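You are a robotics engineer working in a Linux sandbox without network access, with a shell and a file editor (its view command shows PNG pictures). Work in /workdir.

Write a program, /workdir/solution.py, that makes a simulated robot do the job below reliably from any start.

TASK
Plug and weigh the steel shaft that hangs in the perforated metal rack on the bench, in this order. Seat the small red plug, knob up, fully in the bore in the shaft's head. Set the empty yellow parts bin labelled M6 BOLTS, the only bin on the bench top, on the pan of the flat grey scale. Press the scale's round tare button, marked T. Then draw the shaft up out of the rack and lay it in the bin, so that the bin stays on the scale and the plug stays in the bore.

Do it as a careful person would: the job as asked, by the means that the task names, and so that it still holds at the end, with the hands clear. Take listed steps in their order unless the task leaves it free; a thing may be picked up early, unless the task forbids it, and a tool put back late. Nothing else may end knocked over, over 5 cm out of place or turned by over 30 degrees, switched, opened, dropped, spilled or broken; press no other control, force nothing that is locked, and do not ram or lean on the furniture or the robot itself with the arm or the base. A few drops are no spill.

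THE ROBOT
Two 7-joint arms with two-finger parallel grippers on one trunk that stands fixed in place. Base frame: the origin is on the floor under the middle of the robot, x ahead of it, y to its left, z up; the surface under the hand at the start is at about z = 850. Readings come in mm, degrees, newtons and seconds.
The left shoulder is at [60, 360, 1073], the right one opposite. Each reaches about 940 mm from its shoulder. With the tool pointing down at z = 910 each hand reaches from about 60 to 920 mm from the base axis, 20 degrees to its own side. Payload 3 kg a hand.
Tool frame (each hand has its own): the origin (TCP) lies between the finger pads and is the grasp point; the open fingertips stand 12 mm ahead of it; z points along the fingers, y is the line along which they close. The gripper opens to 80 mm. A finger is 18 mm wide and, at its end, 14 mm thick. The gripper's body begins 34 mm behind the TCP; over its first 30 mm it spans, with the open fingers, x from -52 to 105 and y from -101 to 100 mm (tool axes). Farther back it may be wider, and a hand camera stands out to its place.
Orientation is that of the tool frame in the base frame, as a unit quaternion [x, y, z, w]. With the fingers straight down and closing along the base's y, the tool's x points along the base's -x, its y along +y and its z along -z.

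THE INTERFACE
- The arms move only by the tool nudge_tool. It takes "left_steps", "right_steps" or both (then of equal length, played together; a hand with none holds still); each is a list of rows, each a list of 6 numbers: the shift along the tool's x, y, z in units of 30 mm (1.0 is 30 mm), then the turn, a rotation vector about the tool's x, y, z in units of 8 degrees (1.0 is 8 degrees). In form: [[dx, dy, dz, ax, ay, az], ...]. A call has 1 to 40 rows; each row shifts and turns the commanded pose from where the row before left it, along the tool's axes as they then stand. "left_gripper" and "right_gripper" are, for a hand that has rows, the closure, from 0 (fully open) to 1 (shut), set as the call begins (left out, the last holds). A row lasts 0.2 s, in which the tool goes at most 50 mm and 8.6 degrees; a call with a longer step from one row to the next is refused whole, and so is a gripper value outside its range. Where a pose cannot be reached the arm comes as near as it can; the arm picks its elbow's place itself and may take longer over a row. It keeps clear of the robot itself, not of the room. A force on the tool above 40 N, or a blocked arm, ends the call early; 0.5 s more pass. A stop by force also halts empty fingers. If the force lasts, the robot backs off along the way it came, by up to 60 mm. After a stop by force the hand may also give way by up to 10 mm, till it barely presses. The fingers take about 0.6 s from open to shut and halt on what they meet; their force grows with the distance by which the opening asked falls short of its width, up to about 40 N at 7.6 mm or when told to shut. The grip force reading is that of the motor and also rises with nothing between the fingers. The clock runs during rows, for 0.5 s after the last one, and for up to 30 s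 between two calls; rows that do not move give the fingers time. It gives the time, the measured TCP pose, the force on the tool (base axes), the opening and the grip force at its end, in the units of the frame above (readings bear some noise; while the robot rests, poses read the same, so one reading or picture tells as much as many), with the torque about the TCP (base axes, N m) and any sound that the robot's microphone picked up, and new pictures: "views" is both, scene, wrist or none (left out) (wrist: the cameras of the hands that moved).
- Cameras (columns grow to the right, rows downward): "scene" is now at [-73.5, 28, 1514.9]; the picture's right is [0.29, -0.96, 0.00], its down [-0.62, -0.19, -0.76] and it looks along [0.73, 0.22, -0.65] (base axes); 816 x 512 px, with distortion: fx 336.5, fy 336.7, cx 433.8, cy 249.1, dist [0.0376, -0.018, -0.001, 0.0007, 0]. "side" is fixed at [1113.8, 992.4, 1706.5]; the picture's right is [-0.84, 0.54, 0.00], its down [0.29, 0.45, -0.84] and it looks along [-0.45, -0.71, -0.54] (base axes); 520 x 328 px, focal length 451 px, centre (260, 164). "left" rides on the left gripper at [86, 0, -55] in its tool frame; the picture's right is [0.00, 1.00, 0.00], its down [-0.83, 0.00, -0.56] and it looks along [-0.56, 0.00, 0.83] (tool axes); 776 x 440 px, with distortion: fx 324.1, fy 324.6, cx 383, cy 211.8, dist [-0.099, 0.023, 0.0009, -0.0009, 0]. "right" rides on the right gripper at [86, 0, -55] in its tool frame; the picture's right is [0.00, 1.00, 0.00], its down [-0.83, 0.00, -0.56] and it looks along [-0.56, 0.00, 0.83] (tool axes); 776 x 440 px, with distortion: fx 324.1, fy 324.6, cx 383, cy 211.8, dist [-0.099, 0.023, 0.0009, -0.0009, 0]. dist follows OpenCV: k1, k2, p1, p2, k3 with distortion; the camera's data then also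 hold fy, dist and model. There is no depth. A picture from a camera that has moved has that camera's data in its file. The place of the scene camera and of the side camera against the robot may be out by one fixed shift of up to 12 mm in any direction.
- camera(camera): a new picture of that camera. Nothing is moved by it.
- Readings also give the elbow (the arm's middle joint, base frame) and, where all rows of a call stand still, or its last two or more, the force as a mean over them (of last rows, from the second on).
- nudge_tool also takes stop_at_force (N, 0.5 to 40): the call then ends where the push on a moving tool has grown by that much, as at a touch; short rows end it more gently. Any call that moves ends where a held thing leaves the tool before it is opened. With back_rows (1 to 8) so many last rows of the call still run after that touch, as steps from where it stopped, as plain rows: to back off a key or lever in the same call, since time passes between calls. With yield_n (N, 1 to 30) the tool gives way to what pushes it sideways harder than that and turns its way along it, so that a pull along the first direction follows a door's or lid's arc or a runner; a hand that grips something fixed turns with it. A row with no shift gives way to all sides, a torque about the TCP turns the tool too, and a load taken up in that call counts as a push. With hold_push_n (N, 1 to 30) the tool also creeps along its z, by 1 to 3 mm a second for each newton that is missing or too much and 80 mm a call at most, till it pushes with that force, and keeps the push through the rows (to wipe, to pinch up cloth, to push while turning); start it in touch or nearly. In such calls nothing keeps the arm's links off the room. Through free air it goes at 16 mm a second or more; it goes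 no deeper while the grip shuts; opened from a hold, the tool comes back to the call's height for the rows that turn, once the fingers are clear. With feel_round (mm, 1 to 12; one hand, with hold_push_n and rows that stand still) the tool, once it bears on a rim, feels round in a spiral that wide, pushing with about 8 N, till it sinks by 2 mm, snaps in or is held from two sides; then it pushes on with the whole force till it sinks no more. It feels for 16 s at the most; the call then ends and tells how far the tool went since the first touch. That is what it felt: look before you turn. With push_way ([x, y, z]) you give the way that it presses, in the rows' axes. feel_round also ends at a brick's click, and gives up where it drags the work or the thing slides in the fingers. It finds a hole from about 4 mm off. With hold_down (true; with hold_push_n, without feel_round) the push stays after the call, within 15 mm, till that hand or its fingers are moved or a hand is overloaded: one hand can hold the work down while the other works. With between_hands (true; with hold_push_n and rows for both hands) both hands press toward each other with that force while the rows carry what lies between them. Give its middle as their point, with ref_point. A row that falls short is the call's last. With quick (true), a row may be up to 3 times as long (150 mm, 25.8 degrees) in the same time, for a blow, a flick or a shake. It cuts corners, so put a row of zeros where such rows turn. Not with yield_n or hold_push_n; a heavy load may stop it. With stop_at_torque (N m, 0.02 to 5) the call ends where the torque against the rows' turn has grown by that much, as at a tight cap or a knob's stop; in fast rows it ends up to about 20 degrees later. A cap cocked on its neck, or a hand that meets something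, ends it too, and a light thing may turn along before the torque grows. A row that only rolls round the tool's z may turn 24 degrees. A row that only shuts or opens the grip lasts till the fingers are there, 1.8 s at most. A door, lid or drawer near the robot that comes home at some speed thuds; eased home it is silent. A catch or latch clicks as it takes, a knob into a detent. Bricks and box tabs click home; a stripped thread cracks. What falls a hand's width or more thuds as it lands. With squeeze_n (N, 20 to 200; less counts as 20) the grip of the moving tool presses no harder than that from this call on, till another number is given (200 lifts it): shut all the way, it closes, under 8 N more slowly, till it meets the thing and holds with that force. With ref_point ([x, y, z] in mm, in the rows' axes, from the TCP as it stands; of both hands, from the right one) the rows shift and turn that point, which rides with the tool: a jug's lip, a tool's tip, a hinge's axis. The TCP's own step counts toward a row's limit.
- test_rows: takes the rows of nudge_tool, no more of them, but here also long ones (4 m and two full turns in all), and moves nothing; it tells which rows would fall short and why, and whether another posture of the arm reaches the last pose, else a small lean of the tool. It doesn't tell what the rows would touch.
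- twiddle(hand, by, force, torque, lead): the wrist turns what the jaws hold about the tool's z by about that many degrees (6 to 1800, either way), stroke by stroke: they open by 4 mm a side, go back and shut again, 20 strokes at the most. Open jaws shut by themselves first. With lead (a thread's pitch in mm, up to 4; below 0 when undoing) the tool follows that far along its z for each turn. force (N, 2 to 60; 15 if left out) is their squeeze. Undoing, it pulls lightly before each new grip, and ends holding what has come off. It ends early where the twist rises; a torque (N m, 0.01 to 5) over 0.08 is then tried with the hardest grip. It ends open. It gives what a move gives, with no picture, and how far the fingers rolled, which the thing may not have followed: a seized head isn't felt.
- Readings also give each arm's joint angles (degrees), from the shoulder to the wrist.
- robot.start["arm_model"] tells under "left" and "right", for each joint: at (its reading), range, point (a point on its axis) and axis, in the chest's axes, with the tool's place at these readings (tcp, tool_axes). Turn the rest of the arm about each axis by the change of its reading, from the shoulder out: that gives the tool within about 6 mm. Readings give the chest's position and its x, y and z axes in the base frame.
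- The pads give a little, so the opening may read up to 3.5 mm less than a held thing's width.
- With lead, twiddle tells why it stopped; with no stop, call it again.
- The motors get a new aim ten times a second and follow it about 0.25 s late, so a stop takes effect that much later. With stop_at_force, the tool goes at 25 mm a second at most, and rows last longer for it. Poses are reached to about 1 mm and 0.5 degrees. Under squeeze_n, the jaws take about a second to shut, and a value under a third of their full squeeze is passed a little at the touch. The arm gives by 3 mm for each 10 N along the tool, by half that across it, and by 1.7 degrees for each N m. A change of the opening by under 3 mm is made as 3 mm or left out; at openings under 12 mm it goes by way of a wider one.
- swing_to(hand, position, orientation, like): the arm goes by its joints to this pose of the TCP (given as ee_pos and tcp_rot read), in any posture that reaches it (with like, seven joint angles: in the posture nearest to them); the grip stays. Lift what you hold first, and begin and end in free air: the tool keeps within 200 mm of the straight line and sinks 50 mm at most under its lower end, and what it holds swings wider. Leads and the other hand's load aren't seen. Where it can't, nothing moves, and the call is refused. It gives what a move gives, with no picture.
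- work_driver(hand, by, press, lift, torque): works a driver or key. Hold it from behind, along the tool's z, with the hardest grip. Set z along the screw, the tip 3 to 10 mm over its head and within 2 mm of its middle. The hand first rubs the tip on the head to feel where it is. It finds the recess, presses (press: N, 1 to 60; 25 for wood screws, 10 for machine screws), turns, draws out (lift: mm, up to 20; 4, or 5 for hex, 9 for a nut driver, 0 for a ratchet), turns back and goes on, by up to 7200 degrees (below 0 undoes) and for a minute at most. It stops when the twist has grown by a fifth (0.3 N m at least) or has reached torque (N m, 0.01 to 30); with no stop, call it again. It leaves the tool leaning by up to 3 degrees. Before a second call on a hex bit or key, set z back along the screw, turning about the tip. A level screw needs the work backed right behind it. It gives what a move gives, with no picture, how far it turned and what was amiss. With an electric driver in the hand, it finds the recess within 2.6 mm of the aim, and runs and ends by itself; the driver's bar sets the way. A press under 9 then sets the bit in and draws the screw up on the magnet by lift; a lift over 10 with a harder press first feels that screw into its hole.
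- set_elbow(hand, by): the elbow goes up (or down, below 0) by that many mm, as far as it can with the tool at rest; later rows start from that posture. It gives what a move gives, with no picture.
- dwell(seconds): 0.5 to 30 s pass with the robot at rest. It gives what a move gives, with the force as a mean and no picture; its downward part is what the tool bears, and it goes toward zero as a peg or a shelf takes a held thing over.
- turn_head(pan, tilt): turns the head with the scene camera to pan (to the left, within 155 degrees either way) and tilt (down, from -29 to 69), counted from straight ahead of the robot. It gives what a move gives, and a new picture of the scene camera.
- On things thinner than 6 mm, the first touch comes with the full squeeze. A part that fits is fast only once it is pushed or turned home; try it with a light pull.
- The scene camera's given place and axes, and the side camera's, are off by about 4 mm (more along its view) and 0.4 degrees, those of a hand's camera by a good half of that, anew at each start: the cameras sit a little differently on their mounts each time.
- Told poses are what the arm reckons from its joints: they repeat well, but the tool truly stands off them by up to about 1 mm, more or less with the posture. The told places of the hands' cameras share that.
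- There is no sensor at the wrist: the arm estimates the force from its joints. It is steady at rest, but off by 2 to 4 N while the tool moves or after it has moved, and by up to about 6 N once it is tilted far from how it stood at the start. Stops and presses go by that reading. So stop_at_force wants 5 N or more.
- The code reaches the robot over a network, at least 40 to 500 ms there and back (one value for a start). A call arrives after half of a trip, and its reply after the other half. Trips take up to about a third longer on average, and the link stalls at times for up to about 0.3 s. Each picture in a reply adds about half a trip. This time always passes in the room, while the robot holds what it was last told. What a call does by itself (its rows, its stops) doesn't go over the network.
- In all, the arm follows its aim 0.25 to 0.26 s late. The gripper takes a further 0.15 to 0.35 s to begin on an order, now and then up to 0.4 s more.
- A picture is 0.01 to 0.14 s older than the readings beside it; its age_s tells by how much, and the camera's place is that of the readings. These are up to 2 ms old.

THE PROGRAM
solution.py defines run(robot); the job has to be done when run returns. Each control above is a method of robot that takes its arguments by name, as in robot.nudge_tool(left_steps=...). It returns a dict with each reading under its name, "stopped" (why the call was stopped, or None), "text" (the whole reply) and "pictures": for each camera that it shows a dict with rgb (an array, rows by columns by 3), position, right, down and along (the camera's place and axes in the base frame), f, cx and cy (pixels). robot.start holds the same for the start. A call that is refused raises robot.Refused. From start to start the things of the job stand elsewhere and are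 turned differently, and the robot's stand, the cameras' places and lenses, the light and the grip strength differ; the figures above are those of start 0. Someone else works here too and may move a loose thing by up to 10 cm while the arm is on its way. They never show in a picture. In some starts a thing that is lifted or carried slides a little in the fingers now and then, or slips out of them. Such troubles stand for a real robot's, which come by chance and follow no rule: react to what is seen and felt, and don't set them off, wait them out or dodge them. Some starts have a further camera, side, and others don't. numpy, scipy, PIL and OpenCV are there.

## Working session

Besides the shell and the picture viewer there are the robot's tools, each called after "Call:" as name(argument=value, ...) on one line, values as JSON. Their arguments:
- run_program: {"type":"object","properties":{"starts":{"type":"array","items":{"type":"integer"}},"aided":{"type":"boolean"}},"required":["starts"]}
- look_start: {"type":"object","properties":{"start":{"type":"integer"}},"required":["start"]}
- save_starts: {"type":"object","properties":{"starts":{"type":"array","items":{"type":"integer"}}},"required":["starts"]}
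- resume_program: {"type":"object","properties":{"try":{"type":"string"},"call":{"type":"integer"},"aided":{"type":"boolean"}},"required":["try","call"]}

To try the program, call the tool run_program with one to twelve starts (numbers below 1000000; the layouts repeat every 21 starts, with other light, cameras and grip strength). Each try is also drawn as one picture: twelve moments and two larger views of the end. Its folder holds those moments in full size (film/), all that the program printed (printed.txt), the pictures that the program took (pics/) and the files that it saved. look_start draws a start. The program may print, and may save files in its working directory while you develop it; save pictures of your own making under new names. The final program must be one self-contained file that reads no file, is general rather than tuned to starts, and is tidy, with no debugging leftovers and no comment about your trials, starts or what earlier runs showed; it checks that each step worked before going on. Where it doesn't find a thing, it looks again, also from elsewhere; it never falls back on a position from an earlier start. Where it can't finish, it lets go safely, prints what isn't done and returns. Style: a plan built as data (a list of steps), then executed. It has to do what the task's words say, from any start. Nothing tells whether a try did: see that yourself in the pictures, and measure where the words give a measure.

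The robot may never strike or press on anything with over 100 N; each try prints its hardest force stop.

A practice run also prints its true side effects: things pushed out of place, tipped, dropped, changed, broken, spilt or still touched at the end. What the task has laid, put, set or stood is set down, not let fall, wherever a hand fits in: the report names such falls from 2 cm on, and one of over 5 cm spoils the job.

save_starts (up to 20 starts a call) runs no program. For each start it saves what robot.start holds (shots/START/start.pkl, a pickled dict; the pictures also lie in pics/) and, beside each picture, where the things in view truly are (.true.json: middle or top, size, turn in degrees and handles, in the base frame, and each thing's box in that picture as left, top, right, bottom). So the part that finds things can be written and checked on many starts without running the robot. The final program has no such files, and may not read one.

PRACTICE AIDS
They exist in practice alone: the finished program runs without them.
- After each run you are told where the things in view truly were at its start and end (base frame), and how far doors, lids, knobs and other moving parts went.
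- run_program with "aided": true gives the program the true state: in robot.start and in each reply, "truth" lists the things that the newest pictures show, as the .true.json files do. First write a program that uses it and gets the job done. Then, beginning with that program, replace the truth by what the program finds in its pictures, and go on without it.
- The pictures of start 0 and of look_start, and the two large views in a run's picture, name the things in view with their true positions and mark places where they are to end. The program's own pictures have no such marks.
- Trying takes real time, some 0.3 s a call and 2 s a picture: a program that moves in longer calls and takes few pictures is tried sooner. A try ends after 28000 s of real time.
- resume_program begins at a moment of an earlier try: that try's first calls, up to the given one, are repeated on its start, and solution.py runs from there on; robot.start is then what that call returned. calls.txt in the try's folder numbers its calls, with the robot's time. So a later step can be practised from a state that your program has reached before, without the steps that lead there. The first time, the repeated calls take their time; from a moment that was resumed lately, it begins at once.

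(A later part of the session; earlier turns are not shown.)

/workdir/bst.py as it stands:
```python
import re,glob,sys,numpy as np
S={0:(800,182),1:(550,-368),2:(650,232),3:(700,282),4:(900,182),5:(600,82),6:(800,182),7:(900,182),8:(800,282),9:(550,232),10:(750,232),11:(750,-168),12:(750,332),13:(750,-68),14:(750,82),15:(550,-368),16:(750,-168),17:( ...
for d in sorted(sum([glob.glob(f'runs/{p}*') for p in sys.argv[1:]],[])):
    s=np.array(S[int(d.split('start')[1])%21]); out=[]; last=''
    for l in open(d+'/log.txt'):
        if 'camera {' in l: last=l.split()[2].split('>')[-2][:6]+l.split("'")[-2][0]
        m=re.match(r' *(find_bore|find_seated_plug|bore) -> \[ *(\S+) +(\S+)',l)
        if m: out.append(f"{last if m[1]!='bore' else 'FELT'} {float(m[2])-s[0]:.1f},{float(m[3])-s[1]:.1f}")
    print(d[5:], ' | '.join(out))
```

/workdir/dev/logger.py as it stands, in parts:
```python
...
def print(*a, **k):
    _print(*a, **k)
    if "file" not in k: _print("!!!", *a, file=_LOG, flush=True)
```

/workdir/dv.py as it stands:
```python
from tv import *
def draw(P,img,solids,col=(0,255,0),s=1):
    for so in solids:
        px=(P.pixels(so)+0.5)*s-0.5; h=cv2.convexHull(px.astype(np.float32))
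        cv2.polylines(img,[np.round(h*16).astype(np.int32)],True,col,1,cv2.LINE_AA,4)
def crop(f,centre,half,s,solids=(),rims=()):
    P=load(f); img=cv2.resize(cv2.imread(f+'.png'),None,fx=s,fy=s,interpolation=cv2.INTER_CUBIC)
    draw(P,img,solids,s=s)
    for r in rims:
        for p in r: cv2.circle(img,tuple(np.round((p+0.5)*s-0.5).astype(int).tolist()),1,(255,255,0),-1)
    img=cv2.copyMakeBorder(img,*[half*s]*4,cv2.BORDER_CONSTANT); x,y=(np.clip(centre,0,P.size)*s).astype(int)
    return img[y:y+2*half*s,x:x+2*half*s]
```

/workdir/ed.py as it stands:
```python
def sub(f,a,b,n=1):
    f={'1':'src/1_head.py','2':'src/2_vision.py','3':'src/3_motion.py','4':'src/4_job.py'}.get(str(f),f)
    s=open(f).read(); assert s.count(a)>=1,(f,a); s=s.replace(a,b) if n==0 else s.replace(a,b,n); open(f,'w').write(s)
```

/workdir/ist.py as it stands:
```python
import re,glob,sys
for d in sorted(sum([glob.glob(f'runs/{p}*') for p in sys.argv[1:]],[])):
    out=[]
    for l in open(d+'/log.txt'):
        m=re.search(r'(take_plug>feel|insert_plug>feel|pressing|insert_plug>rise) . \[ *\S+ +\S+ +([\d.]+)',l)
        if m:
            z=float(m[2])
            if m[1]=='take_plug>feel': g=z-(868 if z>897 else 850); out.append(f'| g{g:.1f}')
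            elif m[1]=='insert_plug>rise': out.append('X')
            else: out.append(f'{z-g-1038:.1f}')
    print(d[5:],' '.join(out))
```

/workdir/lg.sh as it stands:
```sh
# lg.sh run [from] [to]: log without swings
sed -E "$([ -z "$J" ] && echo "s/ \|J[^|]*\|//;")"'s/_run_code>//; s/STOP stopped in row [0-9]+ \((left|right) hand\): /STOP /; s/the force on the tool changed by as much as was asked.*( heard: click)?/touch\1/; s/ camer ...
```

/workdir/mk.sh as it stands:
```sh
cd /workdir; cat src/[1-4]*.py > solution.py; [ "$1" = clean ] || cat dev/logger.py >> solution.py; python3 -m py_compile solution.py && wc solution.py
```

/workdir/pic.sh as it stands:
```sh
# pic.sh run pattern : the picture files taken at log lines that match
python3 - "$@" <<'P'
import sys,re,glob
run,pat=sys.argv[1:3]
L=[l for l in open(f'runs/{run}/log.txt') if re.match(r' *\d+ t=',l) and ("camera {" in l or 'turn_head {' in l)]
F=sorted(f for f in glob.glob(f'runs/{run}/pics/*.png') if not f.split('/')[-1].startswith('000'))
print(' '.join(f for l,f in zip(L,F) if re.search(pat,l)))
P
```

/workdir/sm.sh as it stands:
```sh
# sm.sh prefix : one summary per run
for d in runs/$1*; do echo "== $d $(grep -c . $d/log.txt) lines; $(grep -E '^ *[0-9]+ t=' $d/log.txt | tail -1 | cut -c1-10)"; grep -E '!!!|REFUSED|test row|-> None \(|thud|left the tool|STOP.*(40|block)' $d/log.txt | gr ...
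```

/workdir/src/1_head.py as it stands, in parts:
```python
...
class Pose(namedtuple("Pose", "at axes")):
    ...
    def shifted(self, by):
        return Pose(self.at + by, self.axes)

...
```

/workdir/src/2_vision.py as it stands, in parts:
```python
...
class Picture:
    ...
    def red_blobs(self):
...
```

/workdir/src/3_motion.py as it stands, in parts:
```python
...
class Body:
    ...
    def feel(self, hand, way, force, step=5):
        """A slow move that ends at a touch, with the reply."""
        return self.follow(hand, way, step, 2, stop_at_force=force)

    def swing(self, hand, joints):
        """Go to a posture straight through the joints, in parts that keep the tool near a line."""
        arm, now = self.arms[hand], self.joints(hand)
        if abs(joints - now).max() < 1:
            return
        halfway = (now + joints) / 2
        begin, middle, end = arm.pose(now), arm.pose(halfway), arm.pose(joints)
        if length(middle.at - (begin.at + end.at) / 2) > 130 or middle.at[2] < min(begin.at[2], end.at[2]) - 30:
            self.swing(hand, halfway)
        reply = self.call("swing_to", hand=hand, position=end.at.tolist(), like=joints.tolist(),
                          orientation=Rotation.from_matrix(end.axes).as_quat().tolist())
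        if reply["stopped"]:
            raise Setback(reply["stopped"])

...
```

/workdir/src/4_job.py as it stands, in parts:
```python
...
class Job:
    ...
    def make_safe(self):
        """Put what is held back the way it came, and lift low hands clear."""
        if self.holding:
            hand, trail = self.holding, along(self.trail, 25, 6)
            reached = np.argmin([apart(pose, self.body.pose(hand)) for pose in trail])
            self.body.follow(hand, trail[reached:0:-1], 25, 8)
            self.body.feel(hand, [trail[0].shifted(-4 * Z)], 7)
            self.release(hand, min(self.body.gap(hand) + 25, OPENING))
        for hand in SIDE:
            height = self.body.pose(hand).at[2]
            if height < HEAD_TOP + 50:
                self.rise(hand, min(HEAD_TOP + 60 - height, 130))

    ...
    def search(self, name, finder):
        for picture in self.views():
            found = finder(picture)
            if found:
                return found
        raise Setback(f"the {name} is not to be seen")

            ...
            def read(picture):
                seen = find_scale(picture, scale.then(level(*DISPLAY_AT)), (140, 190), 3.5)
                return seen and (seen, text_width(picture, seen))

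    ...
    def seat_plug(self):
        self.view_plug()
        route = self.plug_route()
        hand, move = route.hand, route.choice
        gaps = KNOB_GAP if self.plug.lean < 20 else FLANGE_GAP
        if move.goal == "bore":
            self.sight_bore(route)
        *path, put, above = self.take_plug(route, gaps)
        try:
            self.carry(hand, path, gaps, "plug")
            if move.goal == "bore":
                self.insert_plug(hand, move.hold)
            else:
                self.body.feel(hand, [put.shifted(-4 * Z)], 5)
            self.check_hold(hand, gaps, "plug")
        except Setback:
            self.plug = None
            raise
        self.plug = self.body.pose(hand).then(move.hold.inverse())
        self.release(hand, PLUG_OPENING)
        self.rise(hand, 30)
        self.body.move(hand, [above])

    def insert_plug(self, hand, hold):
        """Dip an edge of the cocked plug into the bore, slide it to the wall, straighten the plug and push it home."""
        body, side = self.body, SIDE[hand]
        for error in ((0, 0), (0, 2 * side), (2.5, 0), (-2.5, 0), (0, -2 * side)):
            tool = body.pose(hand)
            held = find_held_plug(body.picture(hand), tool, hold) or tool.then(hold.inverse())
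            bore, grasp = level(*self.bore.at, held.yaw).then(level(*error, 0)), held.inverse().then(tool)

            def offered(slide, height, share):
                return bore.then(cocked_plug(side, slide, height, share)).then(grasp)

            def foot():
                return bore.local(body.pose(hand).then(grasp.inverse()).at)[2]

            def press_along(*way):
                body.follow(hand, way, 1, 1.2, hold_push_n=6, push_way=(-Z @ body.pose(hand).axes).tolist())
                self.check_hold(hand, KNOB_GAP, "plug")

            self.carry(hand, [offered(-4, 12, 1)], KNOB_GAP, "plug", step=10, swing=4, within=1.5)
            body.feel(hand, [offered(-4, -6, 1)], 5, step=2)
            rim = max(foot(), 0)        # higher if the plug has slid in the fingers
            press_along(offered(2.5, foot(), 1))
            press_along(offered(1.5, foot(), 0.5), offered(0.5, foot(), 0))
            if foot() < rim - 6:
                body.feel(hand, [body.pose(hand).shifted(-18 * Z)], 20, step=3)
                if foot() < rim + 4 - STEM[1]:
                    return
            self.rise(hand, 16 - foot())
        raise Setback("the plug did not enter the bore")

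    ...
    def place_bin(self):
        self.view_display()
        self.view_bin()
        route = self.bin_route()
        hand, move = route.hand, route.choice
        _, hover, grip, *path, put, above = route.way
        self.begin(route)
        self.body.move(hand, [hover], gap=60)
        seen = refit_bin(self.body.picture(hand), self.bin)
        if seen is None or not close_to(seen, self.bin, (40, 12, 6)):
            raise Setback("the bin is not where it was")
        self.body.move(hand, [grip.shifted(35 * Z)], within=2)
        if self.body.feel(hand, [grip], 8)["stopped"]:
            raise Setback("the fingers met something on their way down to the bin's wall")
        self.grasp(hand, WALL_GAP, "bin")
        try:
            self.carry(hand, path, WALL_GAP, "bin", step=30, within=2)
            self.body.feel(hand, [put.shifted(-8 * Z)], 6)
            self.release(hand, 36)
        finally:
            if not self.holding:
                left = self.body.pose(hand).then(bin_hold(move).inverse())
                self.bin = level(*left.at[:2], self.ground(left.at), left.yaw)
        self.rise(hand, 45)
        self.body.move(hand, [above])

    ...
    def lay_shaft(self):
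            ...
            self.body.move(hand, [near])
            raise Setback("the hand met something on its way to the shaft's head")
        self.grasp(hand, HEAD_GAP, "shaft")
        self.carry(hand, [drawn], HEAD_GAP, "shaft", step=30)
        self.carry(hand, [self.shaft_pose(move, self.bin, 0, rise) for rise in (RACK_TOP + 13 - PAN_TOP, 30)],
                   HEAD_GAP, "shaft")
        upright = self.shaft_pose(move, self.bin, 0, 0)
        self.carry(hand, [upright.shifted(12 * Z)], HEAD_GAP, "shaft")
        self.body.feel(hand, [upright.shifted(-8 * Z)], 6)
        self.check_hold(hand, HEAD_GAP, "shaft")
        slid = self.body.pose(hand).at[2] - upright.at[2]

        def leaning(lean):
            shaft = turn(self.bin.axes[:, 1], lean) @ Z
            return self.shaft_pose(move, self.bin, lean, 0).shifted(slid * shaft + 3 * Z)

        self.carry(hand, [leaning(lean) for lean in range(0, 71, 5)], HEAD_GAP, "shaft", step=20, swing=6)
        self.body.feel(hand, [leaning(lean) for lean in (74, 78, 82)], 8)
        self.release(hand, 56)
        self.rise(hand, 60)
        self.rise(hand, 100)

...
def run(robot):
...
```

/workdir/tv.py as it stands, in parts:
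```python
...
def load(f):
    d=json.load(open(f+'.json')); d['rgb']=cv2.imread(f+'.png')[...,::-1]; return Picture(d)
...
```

Call:
run_program(starts=[11,12])

```text
start 11: the program ran to its end; ended at 305 s after 150 calls; force stops 0; side effects: none; picture: runs/025_start11/film.png
truly, at the start (base frame, mm): red bore plug middle [641.0, -707.0, 867.0], turned -22.0 degrees; shaft bore at A4 top [750.0, -168.0, 999.0], turned -90.0 degrees; yellow parts bin middle [575.0, 42.0, 893.0], turned -169.0 degrees; kitchen scale pan top [573.0, -380.0, 868.0], turned -90.0 degrees; kitchen scale tare button middle [469.0, -435.0, 869.0], slid to -0.0 (shut 0.0, open 2.0); steel shaft middle [750.0, -168.0, 948.0], turned -16.0 degrees; kitchen scale middle [555.0, -380.0, 859.0], turned -90.0 degrees
truly, at the end (base frame, mm): red bore plug middle [566.0, -280.0, 899.0], turned 103.0 degrees; shaft bore at A4 top [567.0, -321.0, 895.0], turned -2.0 degrees; yellow parts bin middle [582.0, -380.0, 911.0], turned -178.0 degrees; kitchen scale pan top [573.0, -380.0, 868.0], turned -90.0 degrees; kitchen scale tare button middle [469.0, -435.0, 869.0], slid to -0.0 (shut 0.0, open 2.0); steel shaft middle [570.0, -372.0, 890.0], turned 6.0 degrees
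truly, parts that move: kitchen scale tare button slides from 0 (shut) to 2 (open) mm: -0 at the start, -0 to 1.7 on the way, -0 at the end; right bench drawer slides from 0 (shut) to 340 (open) mm: 0 at the start, 0 to 0 on the way, 0 at the end; clamp wedge bolt slides from 0 (shut) to 72 (open) mm: 0 at the start, 0 to 0 on the way, 0 at the end; leak tester start button slides from 0 (shut) to 4 (open) mm: -0 at the start, -0 to -0 on the way, -0 at the end; left bench drawer slides from 0 (shut) to 340 (open) mm: 0 at the start, 0 to 0 on the way, 0 at the end; leak tester power switch turns from 0 (shut) to 90 (open) degrees: 0 at the start, 0 to 0 on the way, 0 at the end
seat the plug in the shaft's bore: the plug is not in the hand
set the bin on the scale: the bin is not in the hand
set the bin on the scale: the bin is not in the hand
lay the shaft in the bin: the shaft is not in the hand
Done.

start 12: the program ran to its end; ended at 185 s after 104 calls; force stops 0; side effects: none; picture: runs/025_start12/film.png
truly, at the start (base frame, mm): red bore plug middle [648.0, -243.0, 867.0], turned 110.0 degrees; shaft bore at A4 top [750.0, 332.0, 999.0], turned -90.0 degrees; yellow parts bin middle [538.0, 532.0, 893.0], turned -47.0 degrees; kitchen scale pan top [573.0, 120.0, 868.0], turned -90.0 degrees; kitchen scale tare button middle [469.0, 65.0, 869.0], slid to -0.0 (shut 0.0, open 2.0); steel shaft middle [750.0, 332.0, 948.0], turned -16.0 degrees; kitchen scale middle [555.0, 120.0, 859.0], turned -90.0 degrees
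truly, at the end (base frame, mm): red bore plug middle [565.0, 24.0, 899.0], turned 9.0 degrees; shaft bore at A4 top [566.0, 64.0, 895.0], turned -174.0 degrees; yellow parts bin middle [584.0, 119.0, 911.0], turned 1.0 degrees; kitchen scale pan top [573.0, 120.0, 868.0], turned -90.0 degrees; kitchen scale tare button middle [469.0, 65.0, 869.0], slid to -0.0 (shut 0.0, open 2.0); steel shaft middle [568.0, 115.0, 889.0], turned -11.0 degrees
truly, parts that move: kitchen scale tare button slides from 0 (shut) to 2 (open) mm: -0 at the start, -0 to 1.6 on the way, -0 at the end; clamp wedge bolt slides from 0 (shut) to 72 (open) mm: 0 at the start, 0 to 0 on the way, 0 at the end; right bench drawer slides from 0 (shut) to 340 (open) mm: 0 at the start, 0 to 0 on the way, 0 at the end; leak tester start button slides from 0 (shut) to 4 (open) mm: -0 at the start, -0 to -0 on the way, -0 at the end; left bench drawer slides from 0 (shut) to 340 (open) mm: 0 at the start, 0 to 0 on the way, 0 at the end; leak tester power switch turns from 0 (shut) to 90 (open) degrees: 0 at the start, 0 to 0 on the way, 0 at the end
Done.
```

```bash
cd /workdir && sh sm.sh 025; python3 ist.py 025; for s in 11 12; do grep -E "choose\(1[012]|lay_shaft>|press_tare>feel" runs/025_start$s/log.txt | sed -E 's/\|J[^|]*\|//; s/attempt>//' | cut -c1-110; done; cat > slips.py <<'EOF'
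import re,glob,sys,numpy as np
for d in sorted(sum([glob.glob(f'runs/{p}*') for p in sys.argv[1:]],[])):
    g=None
    for l in open(d+'/log.txt'):
        m=re.search(r'(\S+) ([lr]) \[ *(\S+) +(\S+) +([\d.]+) *\]',l)
        if not m: continue
        p=np.array(m.groups()[2:],float)
        if 'grip' in m[1] and 'release' not in m[1]: g=p
        if 'left the tool' in l: print(d[5:],m[1],re.search(r'row \d+',l)[0],(p-g).round(0),p.round(0))
EOF
python3 slips.py 02
```

```text
== runs/025_start11 221 lines; 150 t=304 
!!! seat the plug in the shaft's bore: the plug is not in the hand
 69 t=142 place_bin>carry>move r [ 501.1 -150.9 954.5] g0.0 STOP stopped in row 10 (right hand): the held thing left the tool; the commanded pose is now the measured one
!!! set the bin on the scale: the bin is not in the hand
 82 t=168 place_bin>carry>move r [ 492.5 -136.4 955.4] g0.0 STOP stopped in row 5 (right hand): the held thing left the tool; the commanded pose is now the measured one
!!! set the bin on the scale: the bin is not in the hand
124 t=251 lay_shaft>carry>move r [ 747.7 -169.4 1128.6] g0.0 STOP stopped in row 4 (right hand): the held thing left the tool; the commanded pose is now the measured one
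!!! lay the shaft in the bin: the shaft is not in the hand
== runs/025_start12 145 lines; 104 t=185 
025_start11 | g35.5 | g35.0 3.5 -12.4
025_start12 | g35.9 -1.2 -15.5
      choose(108) -> ('right', 1, 'azimuth=31 spin=0 early=0') (0.7s)
      choose(120) -> ('right', 14, 'azimuth=1 spin=180 early=0') (0.9s)
      choose(108) -> ('right', 1, 'azimuth=31 spin=0 early=0') (0.8s)
      choose(120) -> ('right', 14, 'azimuth=1 spin=180 early=0') (0.9s)
      choose(108) -> ('right', 1, 'azimuth=31 spin=0 early=0') (0.8s)
      choose(120) -> ('right', 14, 'azimuth=1 spin=180 early=0') (1.0s)
108 t=220 press_tare>feel r [ 467.9 -434.3  884.1] F[-0.9 -0.7  2.2] g0.0  STOP stopped in row 11 (right hand)
      choose(108) -> ('right', 1, 'azimuth=31 spin=0 early=0') (0.8s)
119 t=241 lay_shaft>begin>can_follow test ok
120 t=241 lay_shaft>picture camera {'camera': 'right'}
121 t=244 lay_shaft>move r [ 722.  -185.5 1039.1] F[-2.7 -1.3 -1.1] g79.8 
122 t=246 lay_shaft>feel r [ 747.5 -169.4 1022.3] F[-1.5 -1.  -0.9] g79.8 
123 t=249 lay_shaft>grasp>grip r [ 747.7 -169.  1022.6] F[-1.8 -1.4 -0.2] g43.3 
124 t=251 lay_shaft>carry>move r [ 747.7 -169.4 1128.6] F[-2.1 -1.8 -1.3] g0.0  STOP stopped in row 4 (right h
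      choose(108) -> ('right', -4, 'azimuth=31 spin=0 early=0') (0.8s)
129 t=261 lay_shaft>begin>can_follow test ok
130 t=261 lay_shaft>picture camera {'camera': 'right'}
131 t=264 lay_shaft>move r [ 722.1 -185.9 1039.2] F[-2.6 -1.7 -0.6] g80.2 
132 t=265 lay_shaft>move r [ 721.8 -185.  1038.9] F[-2.7 -1.8 -1.2] g80.2 
133 t=267 lay_shaft>feel r [ 748.  -169.1 1022.8] F[-1.5 -1.2  0.1] g80.2 
134 t=270 lay_shaft>grasp>grip r [ 748.1 -169.4 1023.1] F[-1.7 -1.2 -0.5] g42.9 
135 t=272 lay_shaft>carry>move r [ 748.5 -169.  1169.4] F[-1.8 -2.4 -9.2] g42.9 
136 t=276 lay_shaft>carry>move r [ 570.5 -451.6 1064.8] F[-0.5 -0.4 -9. ] g42.9 
137 t=277 lay_shaft>carry>move r [ 569.3 -470.1 1047.3] F[ -2.5   0.4 -10. ] g42.9 
138 t=278 lay_shaft>feel r [ 570.2 -469.5 1046.1] F[-2.3  0.2 -8.6] g42.9  STOP stopped in row 2 (right hand):
139 t=284 lay_shaft>carry>move r [ 567.8 -299.8  944.2] F[ 0.1 -2.6 -4.3] g42.9 
140 t=287 lay_shaft>feel r [ 568.3 -288.7  909.6] F[-0.9 -2.2 -2.7] g42.9 
141 t=289 lay_shaft>release>grip r [ 568.2 -288.7  909.5] F[-0.7 -1.9  1.2] g56.2 
142 t=291 lay_shaft>rise r [ 568.2 -288.7  970.2] F[-0.9 -1.4  0.1] g56.2 
143 t=293 lay_shaft>rise r [ 568.3 -288.8 1069.8] F[ 0.  -2.2 -0.6] g56.2 
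      choose(120) -> ('left', 14, 'azimuth=13 spin=180 early=0') (0.7s)
      choose(114) -> ('left', 8, 'azimuth=-17 spin=0 early=0') (0.6s)
 71 t=128 press_tare>feel r [469.5  66.5 883.6] F[-0.9  0.3  2.5] g0.0  STOP stopped in row 13 (right hand): t
      choose(114) -> ('left', 8, 'azimuth=-17 spin=0 early=0') (0.7s)
 84 t=151 lay_shaft>begin>can_follow test ok
 85 t=151 lay_shaft>picture camera {'camera': 'left'}
 86 t=152 lay_shaft>move l [ 718.2  341.8 1039.2] F[ 4.4 -4.  -0.1] g80.0 
 87 t=155 lay_shaft>feel l [ 745.9  332.9 1021.8] F[ 5.  -3.9  2.8] g80.0 
 88 t=157 lay_shaft>grasp>grip l [ 745.8  333.1 1021.9] F[ 4.6 -4.7  1.5] g43.3 
 89 t=158 lay_shaft>carry>move l [ 746.7  332.8 1169.9] F[ 3.  -5.  -8.5] g43.3 
 90 t=161 lay_shaft>carry>move l [ 573.8  192.6 1065.3] F[ 2.2 -2.6 -7.2] g43.3 
 91 t=162 lay_shaft>carry>move l [ 572.4  212.5 1047.2] F[ 5.2 -3.6 -7.5] g43.3 
 92 t=164 lay_shaft>feel l [ 573.4  213.3 1035. ] F[ 4.5 -2.7 -4.8] g43.3  STOP stopped in row 5 (left hand): 
 93 t=169 lay_shaft>carry>move l [576.3  52.4 940.9] F[-0.3  0.7 -4.2] g43.1 
 94 t=172 lay_shaft>feel l [576.7  40.3 912.5] F[-1.1 -0.9 -1.3] g43.1  STOP stopped in row 10 (left hand): th
 95 t=174 lay_shaft>release>grip l [576.6  40.4 912.5] F[-1.2 -0.3  0.5] g56.2 
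 96 t=175 lay_shaft>rise l [576.5  40.1 972.2] F[ 1.   1.5 -1.2] g56.2 
 97 t=177 lay_shaft>rise l [ 576.7   40.1 1072.2] F[ 0.7 -0.5  0.2] g56.2 
022_start1 place_bin>carry>move row 5 [-31. -12.  35.] [ 346. -205.  955.]
022_start1 place_bin>carry>move row 4 [-23. -25.  34.] [ 346. -219.  955.]
022_start7 place_bin>carry>move row 5 [-33. -32.  34.] [656. 108. 955.]
023_start15 place_bin>carry>move row 8 [-31.  33.  68.] [ 279. -128.  990.]
023_start15 lay_shaft>carry>move row 4 [  1.  -1. 107.] [ 553. -369. 1128.]
024_start2 lay_shaft>carry>move row 4 [ -1.  -0. 107.] [ 651.  231. 1129.]
025_start11 place_bin>carry>move row 10 [  -1. -178.   33.] [ 501. -151.  954.]
025_start11 place_bin>carry>move row 5 [ -2. -46.  34.] [ 492. -136.  955.]
025_start11 lay_shaft>carry>move row 4 [  0.  -0. 106.] [ 748. -169. 1129.]
```

```bash
cd /workdir && sh lg.sh 025_start11 20 52 | sed -E 's/(attempt|seat_plug|insert_plug)>//g' | cut -c1-130
```

```text
 20 t=38 take_plug>hover_over_plug>picture 'right'}
      find_loose_plug -> [ 640.6 -708.1  850. ] yaw 0.0 (0.1s)
 21 t=40 take_plug>move r [ 641.1 -708.2  911.6] F[-1.5 -0.9 -0.4] g50.2
 22 t=42 take_plug>feel r [ 640.8 -708.1  885.5] F[ 0.3 -0.2 -0.1] g50.2
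 23 t=45 take_plug>grasp>grip r [ 641.  -708.2  885.9] F[-0.2 -0.4 -0.5] g0.0
!!! seat the plug in the shaft's bore: the plug is not in the hand
 24 t=47 make_safe>rise r [ 640.5 -708.5 1015.8] F[ 0.7 -0.7  0.8] g0.0
 26 t=51 close_up>inspect>picture 'right'}
      find_loose_plug -> [ 641.8 -785.9  850. ] yaw -0.0 (0.1s)
      choose(168) -> ('right', 18, 'hold=-180/165@[ 0.   0.  34.9] pick=-36 goal=bore put=15 lean=0 steep=0 slant=0') (0.5s)
 28 t=56 sight_bore>begin>can_follow test ok
 29 t=57 sight_bore>move r [ 751.5 -169.1 1086.2] F[-0.5 -0.2 -0.1] g80.2
 30 t=57 sight_bore>picture 'right'}
      find_bore -> [ 751.  -168.2 1038. ] yaw 0.0 (0.0s)
 31 t=60 sight_bore>rise r [ 750.7 -168.9 1156.3] F[-1.5 -1.1  1.1] g80.2
 33 t=63 hover_over_plug>begin>can_follow test ok
 34 t=66 take_plug>hover_over_plug>move r [ 639.8 -787.4  919.4] F[-1.3 -0.5 -0.2] g50.2
 35 t=66 take_plug>hover_over_plug>picture 'right'}
      find_loose_plug -> [ 641.  -783.4  850. ] yaw -0.1 (0.1s)
 36 t=68 take_plug>hover_over_plug>move r [ 641.5 -783.2  917.8] F[-1.6  0.   1.3] g50.2
 37 t=68 take_plug>hover_over_plug>picture 'right'}
      find_loose_plug -> [ 641.  -783.4  850. ] yaw -0.0 (0.1s)
 38 t=70 take_plug>move r [ 640.7 -783.   910.7] F[-1.8 -0.6  0.8] g50.2
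 39 t=72 take_plug>feel r [ 641.7 -784.   885. ] F[-1.6 -1.1  1.3] g50.2
 40 t=75 take_plug>grasp>grip r [ 641.7 -784.   885.2] F[-2.  -1.3  1.8] g10.6
 41 t=80 carry>move r [ 750.8 -169.2 1087.4] F[-2.3 -1.6 -0.8] g11.0
 42 t=80 picture 'right'}
        share 0.74/0.4
      find_held_plug -> [ 753.3 -169.1 1052.3] yaw 15.4 lean 0.6 (0.1s)
 43 t=82 carry>move r [ 749.9 -171.3 1084.6] F[-1.6  0.  -0.3] g11.0
 44 t=85 feel r [ 749.4 -171.  1076.5] F[-1.  -0.7  0.5] g11.0 STOP touch
 45 t=87 press_along r [ 751.6 -176.9 1069.3] F[0.1 1.2 1.9] g11.0
 46 t=91 press_along r [ 749.3 -170.2 1061.1] F[-0.7  0.4  3.6] g11.0
 47 t=93 feel r [ 749.6 -170.4 1060.6] F[-1.6 -0.4  1.9] g11.0 STOP touch
 48 t=96 release>grip r [ 749.1 -170.7 1060. ] F[-0.6 -1.1  0.1] g49.8
 49 t=97 rise r [ 749.1 -170.6 1090.7] F[ 0.  -0.6  0.4] g49.8
 50 t=98 move r [ 750.2 -168.3 1156. ] F[-2.3 -1.1 -0.5] g49.8
 51 t=98 plug_is_seated>picture 'right'}
        share 0.97/0.6
      find_seated_plug -> [ 750.1 -168.3 1021.5] yaw 0.0 (0.1s)
```

```bash
cd /workdir && cat > /tmp/e.py <<'EOF'
from ed import sub
sub(4,'rim = max(foot(), 0)        # higher if the plug has slid in the fingers','rim = np.clip(foot(), 0, 7)     # higher if the plug has slid in the fingers')
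sub(3,'''    def swing(self, hand, joints):''','''    def settle(self, hand, way, force):
        """Lower a load till it rests. The force reading wanders, so a touch is felt for twice."""
        if self.feel(hand, way, force, step=3)["stopped"]:
            self.feel(hand, way[-1:], force, step=2)

    def swing(self, hand, joints):''')
sub(4,'self.body.feel(hand, [upright.shifted(-8 * Z)], 6)','self.body.settle(hand, [upright.shifted(-8 * Z)], 7)')
sub(4,'self.body.feel(hand, [leaning(lean) for lean in (74, 78, 82)], 8)','self.body.settle(hand, [leaning(lean) for lean in (74, 78, 82)], 8)')
sub(4,'self.body.feel(hand, [put.shifted(-8 * Z)], 6)','self.body.settle(hand, [put.shifted(-8 * Z)], 6)')
sub(4,'self.body.feel(hand, [put.shifted(-4 * Z)], 5)','self.body.settle(hand, [put.shifted(-4 * Z)], 5)')
sub(4,'self.body.feel(hand, [trail[0].shifted(-4 * Z)], 7)','self.body.settle(hand, [trail[0].shifted(-4 * Z)], 7)')
EOF
python3 -c "import sys; sys.path.insert(0,'.'); exec(open('/tmp/e.py').read())" && sh mk.sh
```

```text
 1530  9152 76370 solution.py
```

Call:
run_program(starts=[13,14,16,18,19,20])

```text
start 13: the program ran to its end; ended at 214 s after 110 calls; force stops 0; side effects: none; picture: runs/026_start13/film.png
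truly, at the start (base frame, mm): red bore plug middle [581.0, -452.0, 867.0], turned 100.0 degrees; shaft bore at A4 top [750.0, -68.0, 999.0], turned -90.0 degrees; yellow parts bin middle [565.0, -41.0, 893.0], turned 3.0 degrees; kitchen scale pan top [573.0, -280.0, 868.0], turned -90.0 degrees; kitchen scale tare button middle [469.0, -335.0, 869.0], slid to -0.0 (shut 0.0, open 2.0); steel shaft middle [750.0, -68.0, 948.0], turned -16.0 degrees; kitchen scale middle [555.0, -280.0, 859.0], turned -90.0 degrees
truly, at the end (base frame, mm): red bore plug middle [579.0, -369.0, 899.0], turned 8.0 degrees; shaft bore at A4 top [578.0, -329.0, 895.0], turned -177.0 degrees; yellow parts bin middle [576.0, -268.0, 911.0], turned 4.0 degrees; kitchen scale pan top [573.0, -280.0, 868.0], turned -90.0 degrees; kitchen scale tare button middle [469.0, -335.0, 869.0], slid to -0.0 (shut 0.0, open 2.0); steel shaft middle [576.0, -278.0, 890.0], turned -151.0 degrees
truly, parts that move: kitchen scale tare button slides from 0 (shut) to 2 (open) mm: -0 at the start, -0 to 1.5 on the way, -0 at the end; right bench drawer slides from 0 (shut) to 340 (open) mm: 0 at the start, 0 to 0 on the way, 0 at the end; clamp wedge bolt slides from 0 (shut) to 72 (open) mm: 0 at the start, 0 to 0 on the way, 0 at the end
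Done.

start 14: the program ran to its end; ended at 195 s after 103 calls; force stops 0; side effects: none; picture: runs/026_start14/film.png
truly, at the start (base frame, mm): red bore plug middle [575.0, -367.0, 867.0], turned 157.0 degrees; shaft bore at A4 top [750.0, 82.0, 999.0], turned -90.0 degrees; yellow parts bin middle [523.0, 196.0, 893.0], turned 55.0 degrees; kitchen scale pan top [573.0, -130.0, 868.0], turned -90.0 degrees; kitchen scale tare button middle [469.0, -185.0, 869.0], slid to -0.0 (shut 0.0, open 2.0); steel shaft middle [750.0, 82.0, 948.0], turned -16.0 degrees; clamp wedge bolt middle [920.0, 440.0, 1138.0], slid to 0.0 (shut 0.0, open 72.0); kitchen scale middle [555.0, -130.0, 859.0], turned -90.0 degrees
truly, at the end (base frame, mm): red bore plug middle [577.0, -224.0, 899.0], turned 174.0 degrees; shaft bore at A4 top [576.0, -184.0, 895.0], turned 179.0 degrees; yellow parts bin middle [584.0, -128.0, 911.0], turned 1.0 degrees; kitchen scale pan top [573.0, -130.0, 868.0], turned -90.0 degrees; kitchen scale tare button middle [469.0, -185.0, 869.0], slid to -0.0 (shut 0.0, open 2.0); steel shaft middle [575.0, -133.0, 889.0], turned -169.0 degrees
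truly, parts that move: kitchen scale tare button slides from 0 (shut) to 2 (open) mm: -0 at the start, -0 to 1.6 on the way, -0 at the end; clamp wedge bolt slides from 0 (shut) to 72 (open) mm: 0 at the start, 0 to 0 on the way, 0 at the end; right bench drawer slides from 0 (shut) to 340 (open) mm: 0 at the start, 0 to 0 on the way, 0 at the end; left bench drawer slides from 0 (shut) to 340 (open) mm: 0 at the start, 0 to 0 on the way, 0 at the end
Done.

start 16: the program ran to its end; ended at 168 s after 97 calls; force stops 0; side effects: none; picture: runs/026_start16/film.png
truly, at the start (base frame, mm): red bore plug middle [523.0, -723.0, 867.0], turned -149.0 degrees; shaft bore at A4 top [750.0, -168.0, 999.0], turned -90.0 degrees; yellow parts bin middle [533.0, -90.0, 893.0], turned 46.0 degrees; kitchen scale pan top [573.0, -380.0, 868.0], turned -90.0 degrees; kitchen scale tare button middle [469.0, -435.0, 869.0], slid to -0.0 (shut 0.0, open 2.0); steel shaft middle [750.0, -168.0, 948.0], turned -16.0 degrees; kitchen scale middle [555.0, -380.0, 859.0], turned -90.0 degrees
truly, at the end (base frame, mm): red bore plug middle [572.0, -476.0, 899.0], turned -176.0 degrees; shaft bore at A4 top [572.0, -435.0, 895.0], turned 179.0 degrees; yellow parts bin middle [580.0, -379.0, 911.0], turned 0.0 degrees; kitchen scale pan top [573.0, -380.0, 868.0], turned -90.0 degrees; kitchen scale tare button middle [469.0, -435.0, 869.0], slid to -0.0 (shut 0.0, open 2.0); steel shaft middle [571.0, -384.0, 889.0], turned -170.0 degrees
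truly, parts that move: kitchen scale tare button slides from 0 (shut) to 2 (open) mm: -0 at the start, -0 to 1.8 on the way, -0 at the end; clamp wedge bolt slides from 0 (shut) to 72 (open) mm: 0 at the start, 0 to 0 on the way, 0 at the end; right bench drawer slides from 0 (shut) to 340 (open) mm: 0 at the start, 0 to 0 on the way, 0 at the end
Done.

start 18: the program ran to its end; ended at 233 s after 113 calls; force stops 0; side effects: none; picture: runs/026_start18/film.png
truly, at the start (base frame, mm): red bore plug middle [368.0, -259.0, 867.0], turned 34.0 degrees; shaft bore at A4 top [600.0, 282.0, 999.0], turned -90.0 degrees; yellow parts bin middle [409.0, 344.0, 893.0], turned 21.0 degrees; kitchen scale pan top [423.0, 70.0, 868.0], turned -90.0 degrees; kitchen scale tare button middle [319.0, 15.0, 869.0], slid to -0.0 (shut 0.0, open 2.0); steel shaft middle [600.0, 282.0, 948.0], turned -16.0 degrees; kitchen scale middle [405.0, 70.0, 859.0], turned -90.0 degrees; clamp wedge bolt middle [770.0, 640.0, 1138.0], slid to 0.0 (shut 0.0, open 72.0)
truly, at the end (base frame, mm): red bore plug middle [431.0, -21.0, 899.0], turned -15.0 degrees; shaft bore at A4 top [429.0, 20.0, 895.0], turned 179.0 degrees; yellow parts bin middle [436.0, 70.0, 911.0], turned 0.0 degrees; kitchen scale pan top [423.0, 70.0, 868.0], turned -90.0 degrees; kitchen scale tare button middle [319.0, 15.0, 869.0], slid to -0.0 (shut 0.0, open 2.0); steel shaft middle [428.0, 70.0, 889.0], turned -169.0 degrees
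truly, parts that move: kitchen scale tare button slides from 0 (shut) to 2 (open) mm: -0 at the start, -0 to 1.6 on the way, -0 at the end; clamp wedge bolt slides from 0 (shut) to 72 (open) mm: 0 at the start, 0 to 0 on the way, 0 at the end; right bench drawer slides from 0 (shut) to 340 (open) mm: 0 at the start, 0 to 0 on the way, 0 at the end; left bench drawer slides from 0 (shut) to 340 (open) mm: 0 at the start, 0 to 0 on the way, 0 at the end
Done.

start 19: the program ran to its end; ended at 335 s after 175 calls; force stops 0; side effects: none; picture: runs/026_start19/film.png
truly, at the start (base frame, mm): red bore plug middle [371.0, -447.0, 867.0], turned 56.0 degrees; shaft bore at A4 top [600.0, 82.0, 999.0], turned -90.0 degrees; yellow parts bin middle [415.0, 344.0, 893.0], turned -23.0 degrees; kitchen scale pan top [423.0, -130.0, 868.0], turned -90.0 degrees; kitchen scale tare button middle [319.0, -185.0, 869.0], slid to -0.0 (shut 0.0, open 2.0); steel shaft middle [600.0, 82.0, 948.0], turned -16.0 degrees; clamp wedge bolt middle [770.0, 440.0, 1138.0], slid to 0.0 (shut 0.0, open 72.0); red sealing clamp middle [841.0, 550.0, 1232.0], turned to 100.0 degrees (shut 0.0, open 100.0); kitchen scale middle [405.0, -130.0, 859.0], turned -90.0 degrees
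truly, at the end (base frame, mm): red bore plug middle [428.0, -229.0, 899.0], turned -5.0 degrees; shaft bore at A4 top [427.0, -188.0, 895.0], turned 179.0 degrees; yellow parts bin middle [432.0, -130.0, 911.0], turned 2.0 degrees; kitchen scale pan top [423.0, -130.0, 868.0], turned -90.0 degrees; kitchen scale tare button middle [319.0, -185.0, 869.0], slid to -0.0 (shut 0.0, open 2.0); steel shaft middle [425.0, -137.0, 889.0], turned -169.0 degrees
truly, parts that move: kitchen scale tare button slides from 0 (shut) to 2 (open) mm: -0 at the start, -0 to 1.6 on the way, -0 at the end; clamp wedge bolt slides from 0 (shut) to 72 (open) mm: 0 at the start, 0 to 0 on the way, 0 at the end; red sealing clamp turns from 0 (shut) to 100 (open) degrees: 100 at the start, 100 to 100 on the way, 100 at the end; right bench drawer slides from 0 (shut) to 340 (open) mm: 0 at the start, 0 to 0 on the way, 0 at the end; leak tester start button slides from 0 (shut) to 4 (open) mm: -0 at the start, -0 to -0 on the way, -0 at the end; leak tester power switch turns from 0 (shut) to 90 (open) degrees: 0 at the start, 0 to 0 on the way, 0 at the end; left bench drawer slides from 0 (shut) to 340 (open) mm: 0 at the start, 0 to 0 on the way, 0 at the end
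seat the plug in the shaft's bore: the plug did not enter the bore
Done.

start 20: the program ran to its end; ended at 208 s after 120 calls; force stops 0; side effects: none; picture: runs/026_start20/film.png
truly, at the start (base frame, mm): red bore plug middle [565.0, -291.0, 867.0], turned 41.0 degrees; shaft bore at A4 top [800.0, 82.0, 999.0], turned -90.0 degrees; yellow parts bin middle [605.0, 248.0, 893.0], turned 79.0 degrees; kitchen scale pan top [623.0, -130.0, 868.0], turned -90.0 degrees; kitchen scale tare button middle [519.0, -185.0, 869.0], slid to -0.0 (shut 0.0, open 2.0); steel shaft middle [800.0, 82.0, 948.0], turned -16.0 degrees; kitchen scale middle [605.0, -130.0, 859.0], turned -90.0 degrees
truly, at the end (base frame, mm): red bore plug middle [625.0, -225.0, 899.0], turned -10.0 degrees; shaft bore at A4 top [625.0, -184.0, 895.0], turned -178.0 degrees; yellow parts bin middle [632.0, -128.0, 911.0], turned 1.0 degrees; kitchen scale pan top [623.0, -130.0, 868.0], turned -90.0 degrees; kitchen scale tare button middle [519.0, -185.0, 869.0], slid to -0.0 (shut 0.0, open 2.0); steel shaft middle [624.0, -133.0, 890.0], turned -152.0 degrees
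truly, parts that move: kitchen scale tare button slides from 0 (shut) to 2 (open) mm: -0 at the start, -0 to 1.6 on the way, -0 at the end; clamp wedge bolt slides from 0 (shut) to 72 (open) mm: 0 at the start, 0 to 0 on the way, 0 at the end; right bench drawer slides from 0 (shut) to 340 (open) mm: 0 at the start, 0 to 0 on the way, 0 at the end; leak tester start button slides from 0 (shut) to 4 (open) mm: -0 at the start, -0 to -0 on the way, -0 at the end; left bench drawer slides from 0 (shut) to 340 (open) mm: 0 at the start, 0 to 0 on the way, 0 at the end
lay the shaft in the bin: the shaft is not in the hand
Done.
```

```bash
cd /workdir && sh sm.sh 026; python3 ist.py 026; python3 slips.py 026; python3 bst.py 026; J=1 sh lg.sh 026_start19 24 62 | sed -E 's/(attempt|seat_plug|insert_plug)>//g' | cut -c1-130; sh lg.sh 026_start13 48 72 | sed -E 's/(attempt|seat_plug|insert_plug)>//g' | cut -c1-130
```

```text
== runs/026_start13 151 lines; 110 t=214 
== runs/026_start14 144 lines; 103 t=195 
== runs/026_start16 138 lines;  97 t=168 
== runs/026_start18 154 lines; 113 t=232 
== runs/026_start19 233 lines; 175 t=335 
 find_held_plug -> None (0.1s)
 find_held_plug -> None (0.1s)
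 find_held_plug -> None (0.1s)
!!! seat the plug in the shaft's bore: the plug did not enter the bore
== runs/026_start20 165 lines; 120 t=208 
 94 t=163 lay_shaft>carry>move r [ 800. 81.7 1130.2] g0.0 STOP stopped in row 4 (right hand): the held thing left the tool; the commanded pose is now the measured one
!!! lay the shaft in the bin: the shaft is not in the hand
026_start13 | g35.1 -0.4 -16.0
026_start14 | g35.7 -0.9 -15.8
026_start16 | g36.2 1.1 -13.2
026_start18 | g35.8 -1.4 -15.5
026_start19 | g35.8 4.8 X 5.0 X 5.5 X 4.9 X 3.4 X | g36.4 1.5 -13.7
026_start20 | g35.7 -1.5 -16.4
026_start20 lay_shaft>carry>move row 4 [  1.   0. 109.] [ 800.   82. 1130.]
026_start13 inspecr 0.2,-0.9 | sight_r 0.1,-1.1 | plug_ir -2.0,-0.9
026_start14 inspecl 2.1,-0.8 | sight_r 1.5,1.6 | plug_ir 0.7,1.6
026_start16 inspecr 0.9,-1.4 | sight_r 1.6,0.9 | plug_ir 0.7,1.0
026_start18 inspecl -1.8,2.5 | sight_l 2.8,-1.5 | plug_il 0.3,-1.3
026_start19 inspecl -0.8,1.8 | sight_l 0.8,-2.7 | sight_l 0.9,-3.1 | plug_il -1.5,-1.8
026_start20 inspecl 1.1,-0.2 | sight_l 2.0,-0.3 | plug_il 1.6,-0.1
 24 t=44 take_plug>hover_over_plug>move l [ 371.5 -449.1  920.3] F[ 0.5 -0.4 -2.2] g50.0 |J67,58,3,61,-4,31,-179|
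 25 t=44 take_plug>hover_over_plug>picture 'left'}
      find_loose_plug -> [ 368.7 -446.2  850. ] yaw -0.0 (0.1s)
 26 t=46 take_plug>hover_over_plug>move l [ 369.  -445.9  919.8] F[ 0.9 -0.4 -1.5] g50.0 |J67,57,3,63,-4,30,-178|
 27 t=46 take_plug>hover_over_plug>picture 'left'}
      find_loose_plug -> [ 368.6 -446.4  850. ] yaw -0.0 (0.1s)
 28 t=47 take_plug>move l [ 368.5 -446.4  911.2] F[ 0.8  0.  -0.8] g50.0 |J67,58,2,63,-4,30,-178|
 29 t=49 take_plug>feel l [ 368.2 -446.8  885.8] F[ 1.2 -0.4  0.6] g50.0 |J67,60,3,62,-5,27,-178|
 30 t=51 take_plug>grasp>grip l [ 368.2 -446.8  886. ] F[ 1.1 -0.5  0.9] g10.6 |J67,60,3,62,-5,27,-178|
 31 t=56 carry>move l [ 601.5   79.1 1088.1] F[-0.1 -0.7 -2.2] g10.4 |J60,-2,-32,129,-3,23,-178|
 32 t=56 picture 'left'}
        share 0.27/0.4
      find_held_plug -> None (0.1s)
 33 t=58 carry>move l [ 601.9   82.1 1086. ] F[ 0.2  0.  -1. ] g10.4 |J61,-1,-34,128,24,25,-196|
 34 t=60 feel l [ 601.9   82.4 1078.6] F[0.2 0.2 0.2] g10.4 |J60,-1,-34,128,27,24,-199| STOP touch
 35 t=62 press_along l [ 604.7   87.4 1077.2] F[-3.3 -0.8  4.5] g10.4 |J60,-0,-34,128,28,24,-201|
 36 t=65 press_along l [ 601.1   79.6 1078. ] F[-1.3  0.8  5.2] g10.4 |J60,-1,-32,130,-2,21,-178|
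 37 t=66 rise l [ 601.5   80.2 1085.4] F[ 0.7 -0.7 -1.8] g10.4 |J60,-1,-32,129,-4,22,-177|
 38 t=66 picture 'left'}
        share 0.33/0.4
      find_held_plug -> None (0.1s)
 39 t=69 carry>move l [ 603.1   84.  1085.7] F[ 0.5 -1.   0. ] g10.4 |J60,-1,-34,128,24,24,-197|
 40 t=70 feel l [ 604.1   84.3 1078.8] F[ 0.5 -0.7  1.2] g10.4 |J60,-0,-33,128,27,24,-199| STOP touch
 41 t=73 press_along l [ 605.    88.6 1078.6] F[-1.2 -2.8  5. ] g10.4 |J60,-1,-34,128,27,24,-200|
 42 t=76 press_along l [ 602.3   81.9 1078. ] F[0.4 0.1 6. ] g10.4 |J60,-1,-32,130,-2,21,-178|
 43 t=77 rise l [ 602.7   83.4 1085.7] F[ 0.3 -0.4 -2.3] g10.4 |J59,-2,-32,129,-3,22,-178|
 44 t=77 picture 'left'}
        share 0.30/0.4
      find_held_plug -> None (0.1s)
 45 t=79 carry>move l [ 605.1   80.7 1085.1] F[-0.2  0.1 -0.4] g10.4 |J60,-1,-33,127,24,25,-196|
 46 t=81 feel l [ 604.7   80.3 1079.3] F[0.  0.8 0.1] g10.4 |J60,0,-33,128,25,24,-197| STOP touch
 47 t=84 press_along l [ 606.8   86.8 1078.7] F[-1.8 -2.7  5.3] g10.4 |J59,-0,-33,128,28,24,-200|
 48 t=87 press_along l [ 603.6   78.7 1078.1] F[ 0.  -0.9  6.4] g10.4 |J60,-0,-32,129,-2,21,-178|
 49 t=88 rise l [ 603.6   79.6 1085.8] F[ 0.7  0.  -1.9] g10.4 |J59,-1,-32,128,-2,22,-178|
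 50 t=88 picture 'left'}
        share 0.42/0.4
      find_held_plug -> [ 608.2   75.9 1049.8] yaw -26.6 lean 3.1 (0.1s)
 51 t=90 carry>move l [ 598.1   86.2 1085.6] F[ 0.1 -1.4 -0.4] g10.4 |J59,-2,-33,127,21,30,-194|
 52 t=92 feel l [ 597.4   86.5 1078.7] F[ 1.1 -0.8  0.4] g10.4 |J59,-1,-33,128,23,28,-196| STOP touch
 53 t=94 press_along l [ 600.3   90.1 1077.8] F[-0.1 -3.8  6. ] g10.4 |J59,-1,-33,128,24,28,-197|
 54 t=98 press_along l [ 596.6   84.5 1078.6] F[-0.4 -0.1  5.8] g10.4 |J58,-2,-31,129,-3,25,-177|
 55 t=99 rise l [ 596.1   85.6 1086.1] F[ 0.7  0.7 -2.2] g10.4 |J58,-2,-31,128,-4,27,-176|
 56 t=99 picture 'left'}
        share 0.46/0.4
      find_held_plug -> [ 597.3   81.8 1050.1] yaw -26.2 lean 1.8 (0.1s)
 57 t=101 carry>move l [ 599.5   84.9 1083.7] F[0.7 0.  0. ] g10.4 |J59,-2,-32,128,22,26,-194|
 58 t=103 feel l [ 599.6   84.9 1077.2] F[0.1 0.  0.1] g10.4 |J59,-1,-32,128,25,25,-197| STOP touch
 59 t=105 press_along l [ 602.5   89.8 1077. ] F[-1.3 -2.   5.1] g10.4 |J59,-1,-32,128,25,26,-197|
 60 t=108 press_along l [ 597.6   82.3 1077.9] F[-0.3 -0.2  7.3] g10.4 |J58,-1,-31,130,-4,23,-176|
 61 t=109 rise l [ 598.2   82.9 1085.2] F[-0.5 -0.1 -2.3] g10.4 |J58,-2,-30,129,-4,25,-176|
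!!! seat the plug in the shaft's bore: the plug did not enter the bore
 62 t=116 make_safe l [ 367.7 -446.   900.5] F[ 1.3 -0.4 -1. ] g10.6 |J65,59,6,63,-9,28,-175|
 52 t=97 place_bin>begin>can_follow test ok
 53 t=99 place_bin>move r [491.7 -43.6 975.3] F[0.2 0.9 1.2] g59.8
 54 t=99 place_bin>picture 'right'}
        share 0.96/0.55
      refit_bin -> [563.9 -39.3 850. ] yaw -86.8 (0.0s)
 55 t=100 place_bin>move r [491.  -42.2 956.4] F[-0.8  0.1  1.7] g59.8
 56 t=102 place_bin>feel r [492.7 -43.2 921.2] F[ 0.4 -0.5  1.2] g59.8
 57 t=105 place_bin>grasp>grip r [492.7 -43.2 921.2] F[ 0.5 -0.9  1.3] g2.9
 58 t=108 place_bin>carry>move r [ 508.8 -275.6  955.5] F[-0.7  1.  -2.3] g2.9
 59 t=110 place_bin>settle>feel r [ 509.7 -275.7  939.5] F[-0.2 -0.8 -0.9] g2.9 STOP touch
 60 t=112 place_bin>settle>feel r [ 509.6 -275.6  939.4] F[ 0.2 -0.3 -2. ] g2.9 STOP touch
 61 t=114 place_bin>release>grip r [ 509.6 -275.6  939.4] F[ 0.4 -0.3 -0.7] g35.9
 62 t=115 place_bin>rise r [ 509.4 -275.8  984.6] F[-0.3 -1.1 -2. ] g35.9
 63 t=117 place_bin>move r [ 508.9 -275.4 1068.6] F[-0.6 -0.3  0. ] g35.9
 65 t=119 close_up>inspect>picture 'right'}
        share 0.93/0.65
      find_bin -> [ 582.4 -276.2  868. ] yaw -87.8 (0.1s)
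 69 t=127 close_up>inspect>picture 'left'}
      find_scale -> [ 572.7 -279.1  868. ] yaw 2.0 (0.7s)
      text_width -> 49.0 (0.0s)
 72 t=136 press_tare>begin>can_follow test ok
```

```bash
cd /workdir && cat > t12.py <<'EOF'
from dv import *
import subprocess
fs=subprocess.run(['sh','pic.sh','026_start19','insert_plug>picture'],capture_output=True,text=True).stdout.split()
fs+=subprocess.run(['sh','pic.sh','025_start11','insert_plug>picture'],capture_output=True,text=True).stdout.split()
out=[]
for f in fs[:1]+fs[2:]:
    P=load(f[:-4]); b=P.red_blobs()[0]
    out.append(crop(f[:-4],b.middle,90,2,rims=[b.rim]))
cv2.imwrite('v/m.png',np.vstack([np.hstack(out[:3]),np.hstack(out[3:6])]))
EOF
python3 t12.py; sh lg.sh 026_start13 72 110 | sed -E 's/(attempt|seat_plug|insert_plug)>//g' | cut -c1-130 | grep -E 'find|feel|carry'
```

```text
 74 t=141 press_tare>feel l [ 468.6 -337.8  884.6] F[1.9 2.  3.4] g0.0 STOP touch
      find_scale -> [ 571.6 -277.1  868. ] yaw 1.0 (0.7s)
      find_bin -> [ 583.9 -274.2  868. ] yaw -88.1 (0.1s)
 89 t=168 lay_shaft>feel r [ 746.7  -68.  1022.7] F[-1.  -2.2 -0.4] g79.6
 91 t=173 lay_shaft>carry>move r [ 745.3  -68.8 1169.1] F[-1.  -1.1 -7.8] g43.2
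 92 t=176 lay_shaft>carry>move r [ 569.6 -200.8 1064.3] F[ 0.3 -0.6 -9.3] g43.2
 93 t=177 lay_shaft>carry>move r [ 568.4 -181.  1046.9] F[-0.5 -1.9 -8.1] g43.2
 94 t=179 lay_shaft>settle>feel r [ 567.9 -180.7 1042.1] F[ 0.7 -2.  -8.1] g43.2 STOP touch
 95 t=180 lay_shaft>settle>feel r [ 568.  -180.5 1042.1] F[-0.5 -2.5 -8.6] g43.2 STOP touch
 96 t=186 lay_shaft>carry>move r [ 575.2 -346.7  942.2] F[-2.2  1.1 -5.6] g43.2
 97 t=189 lay_shaft>settle>feel r [ 577.4 -357.4  909. ] F[-0.4  2.3 -2.3] g43.2
      find_bin -> [ 575.2 -270.4  868. ] yaw -86.2 (0.1s)
      find_scale -> [ 571.5 -276.3  868. ] yaw 3.1 (0.6s)
```

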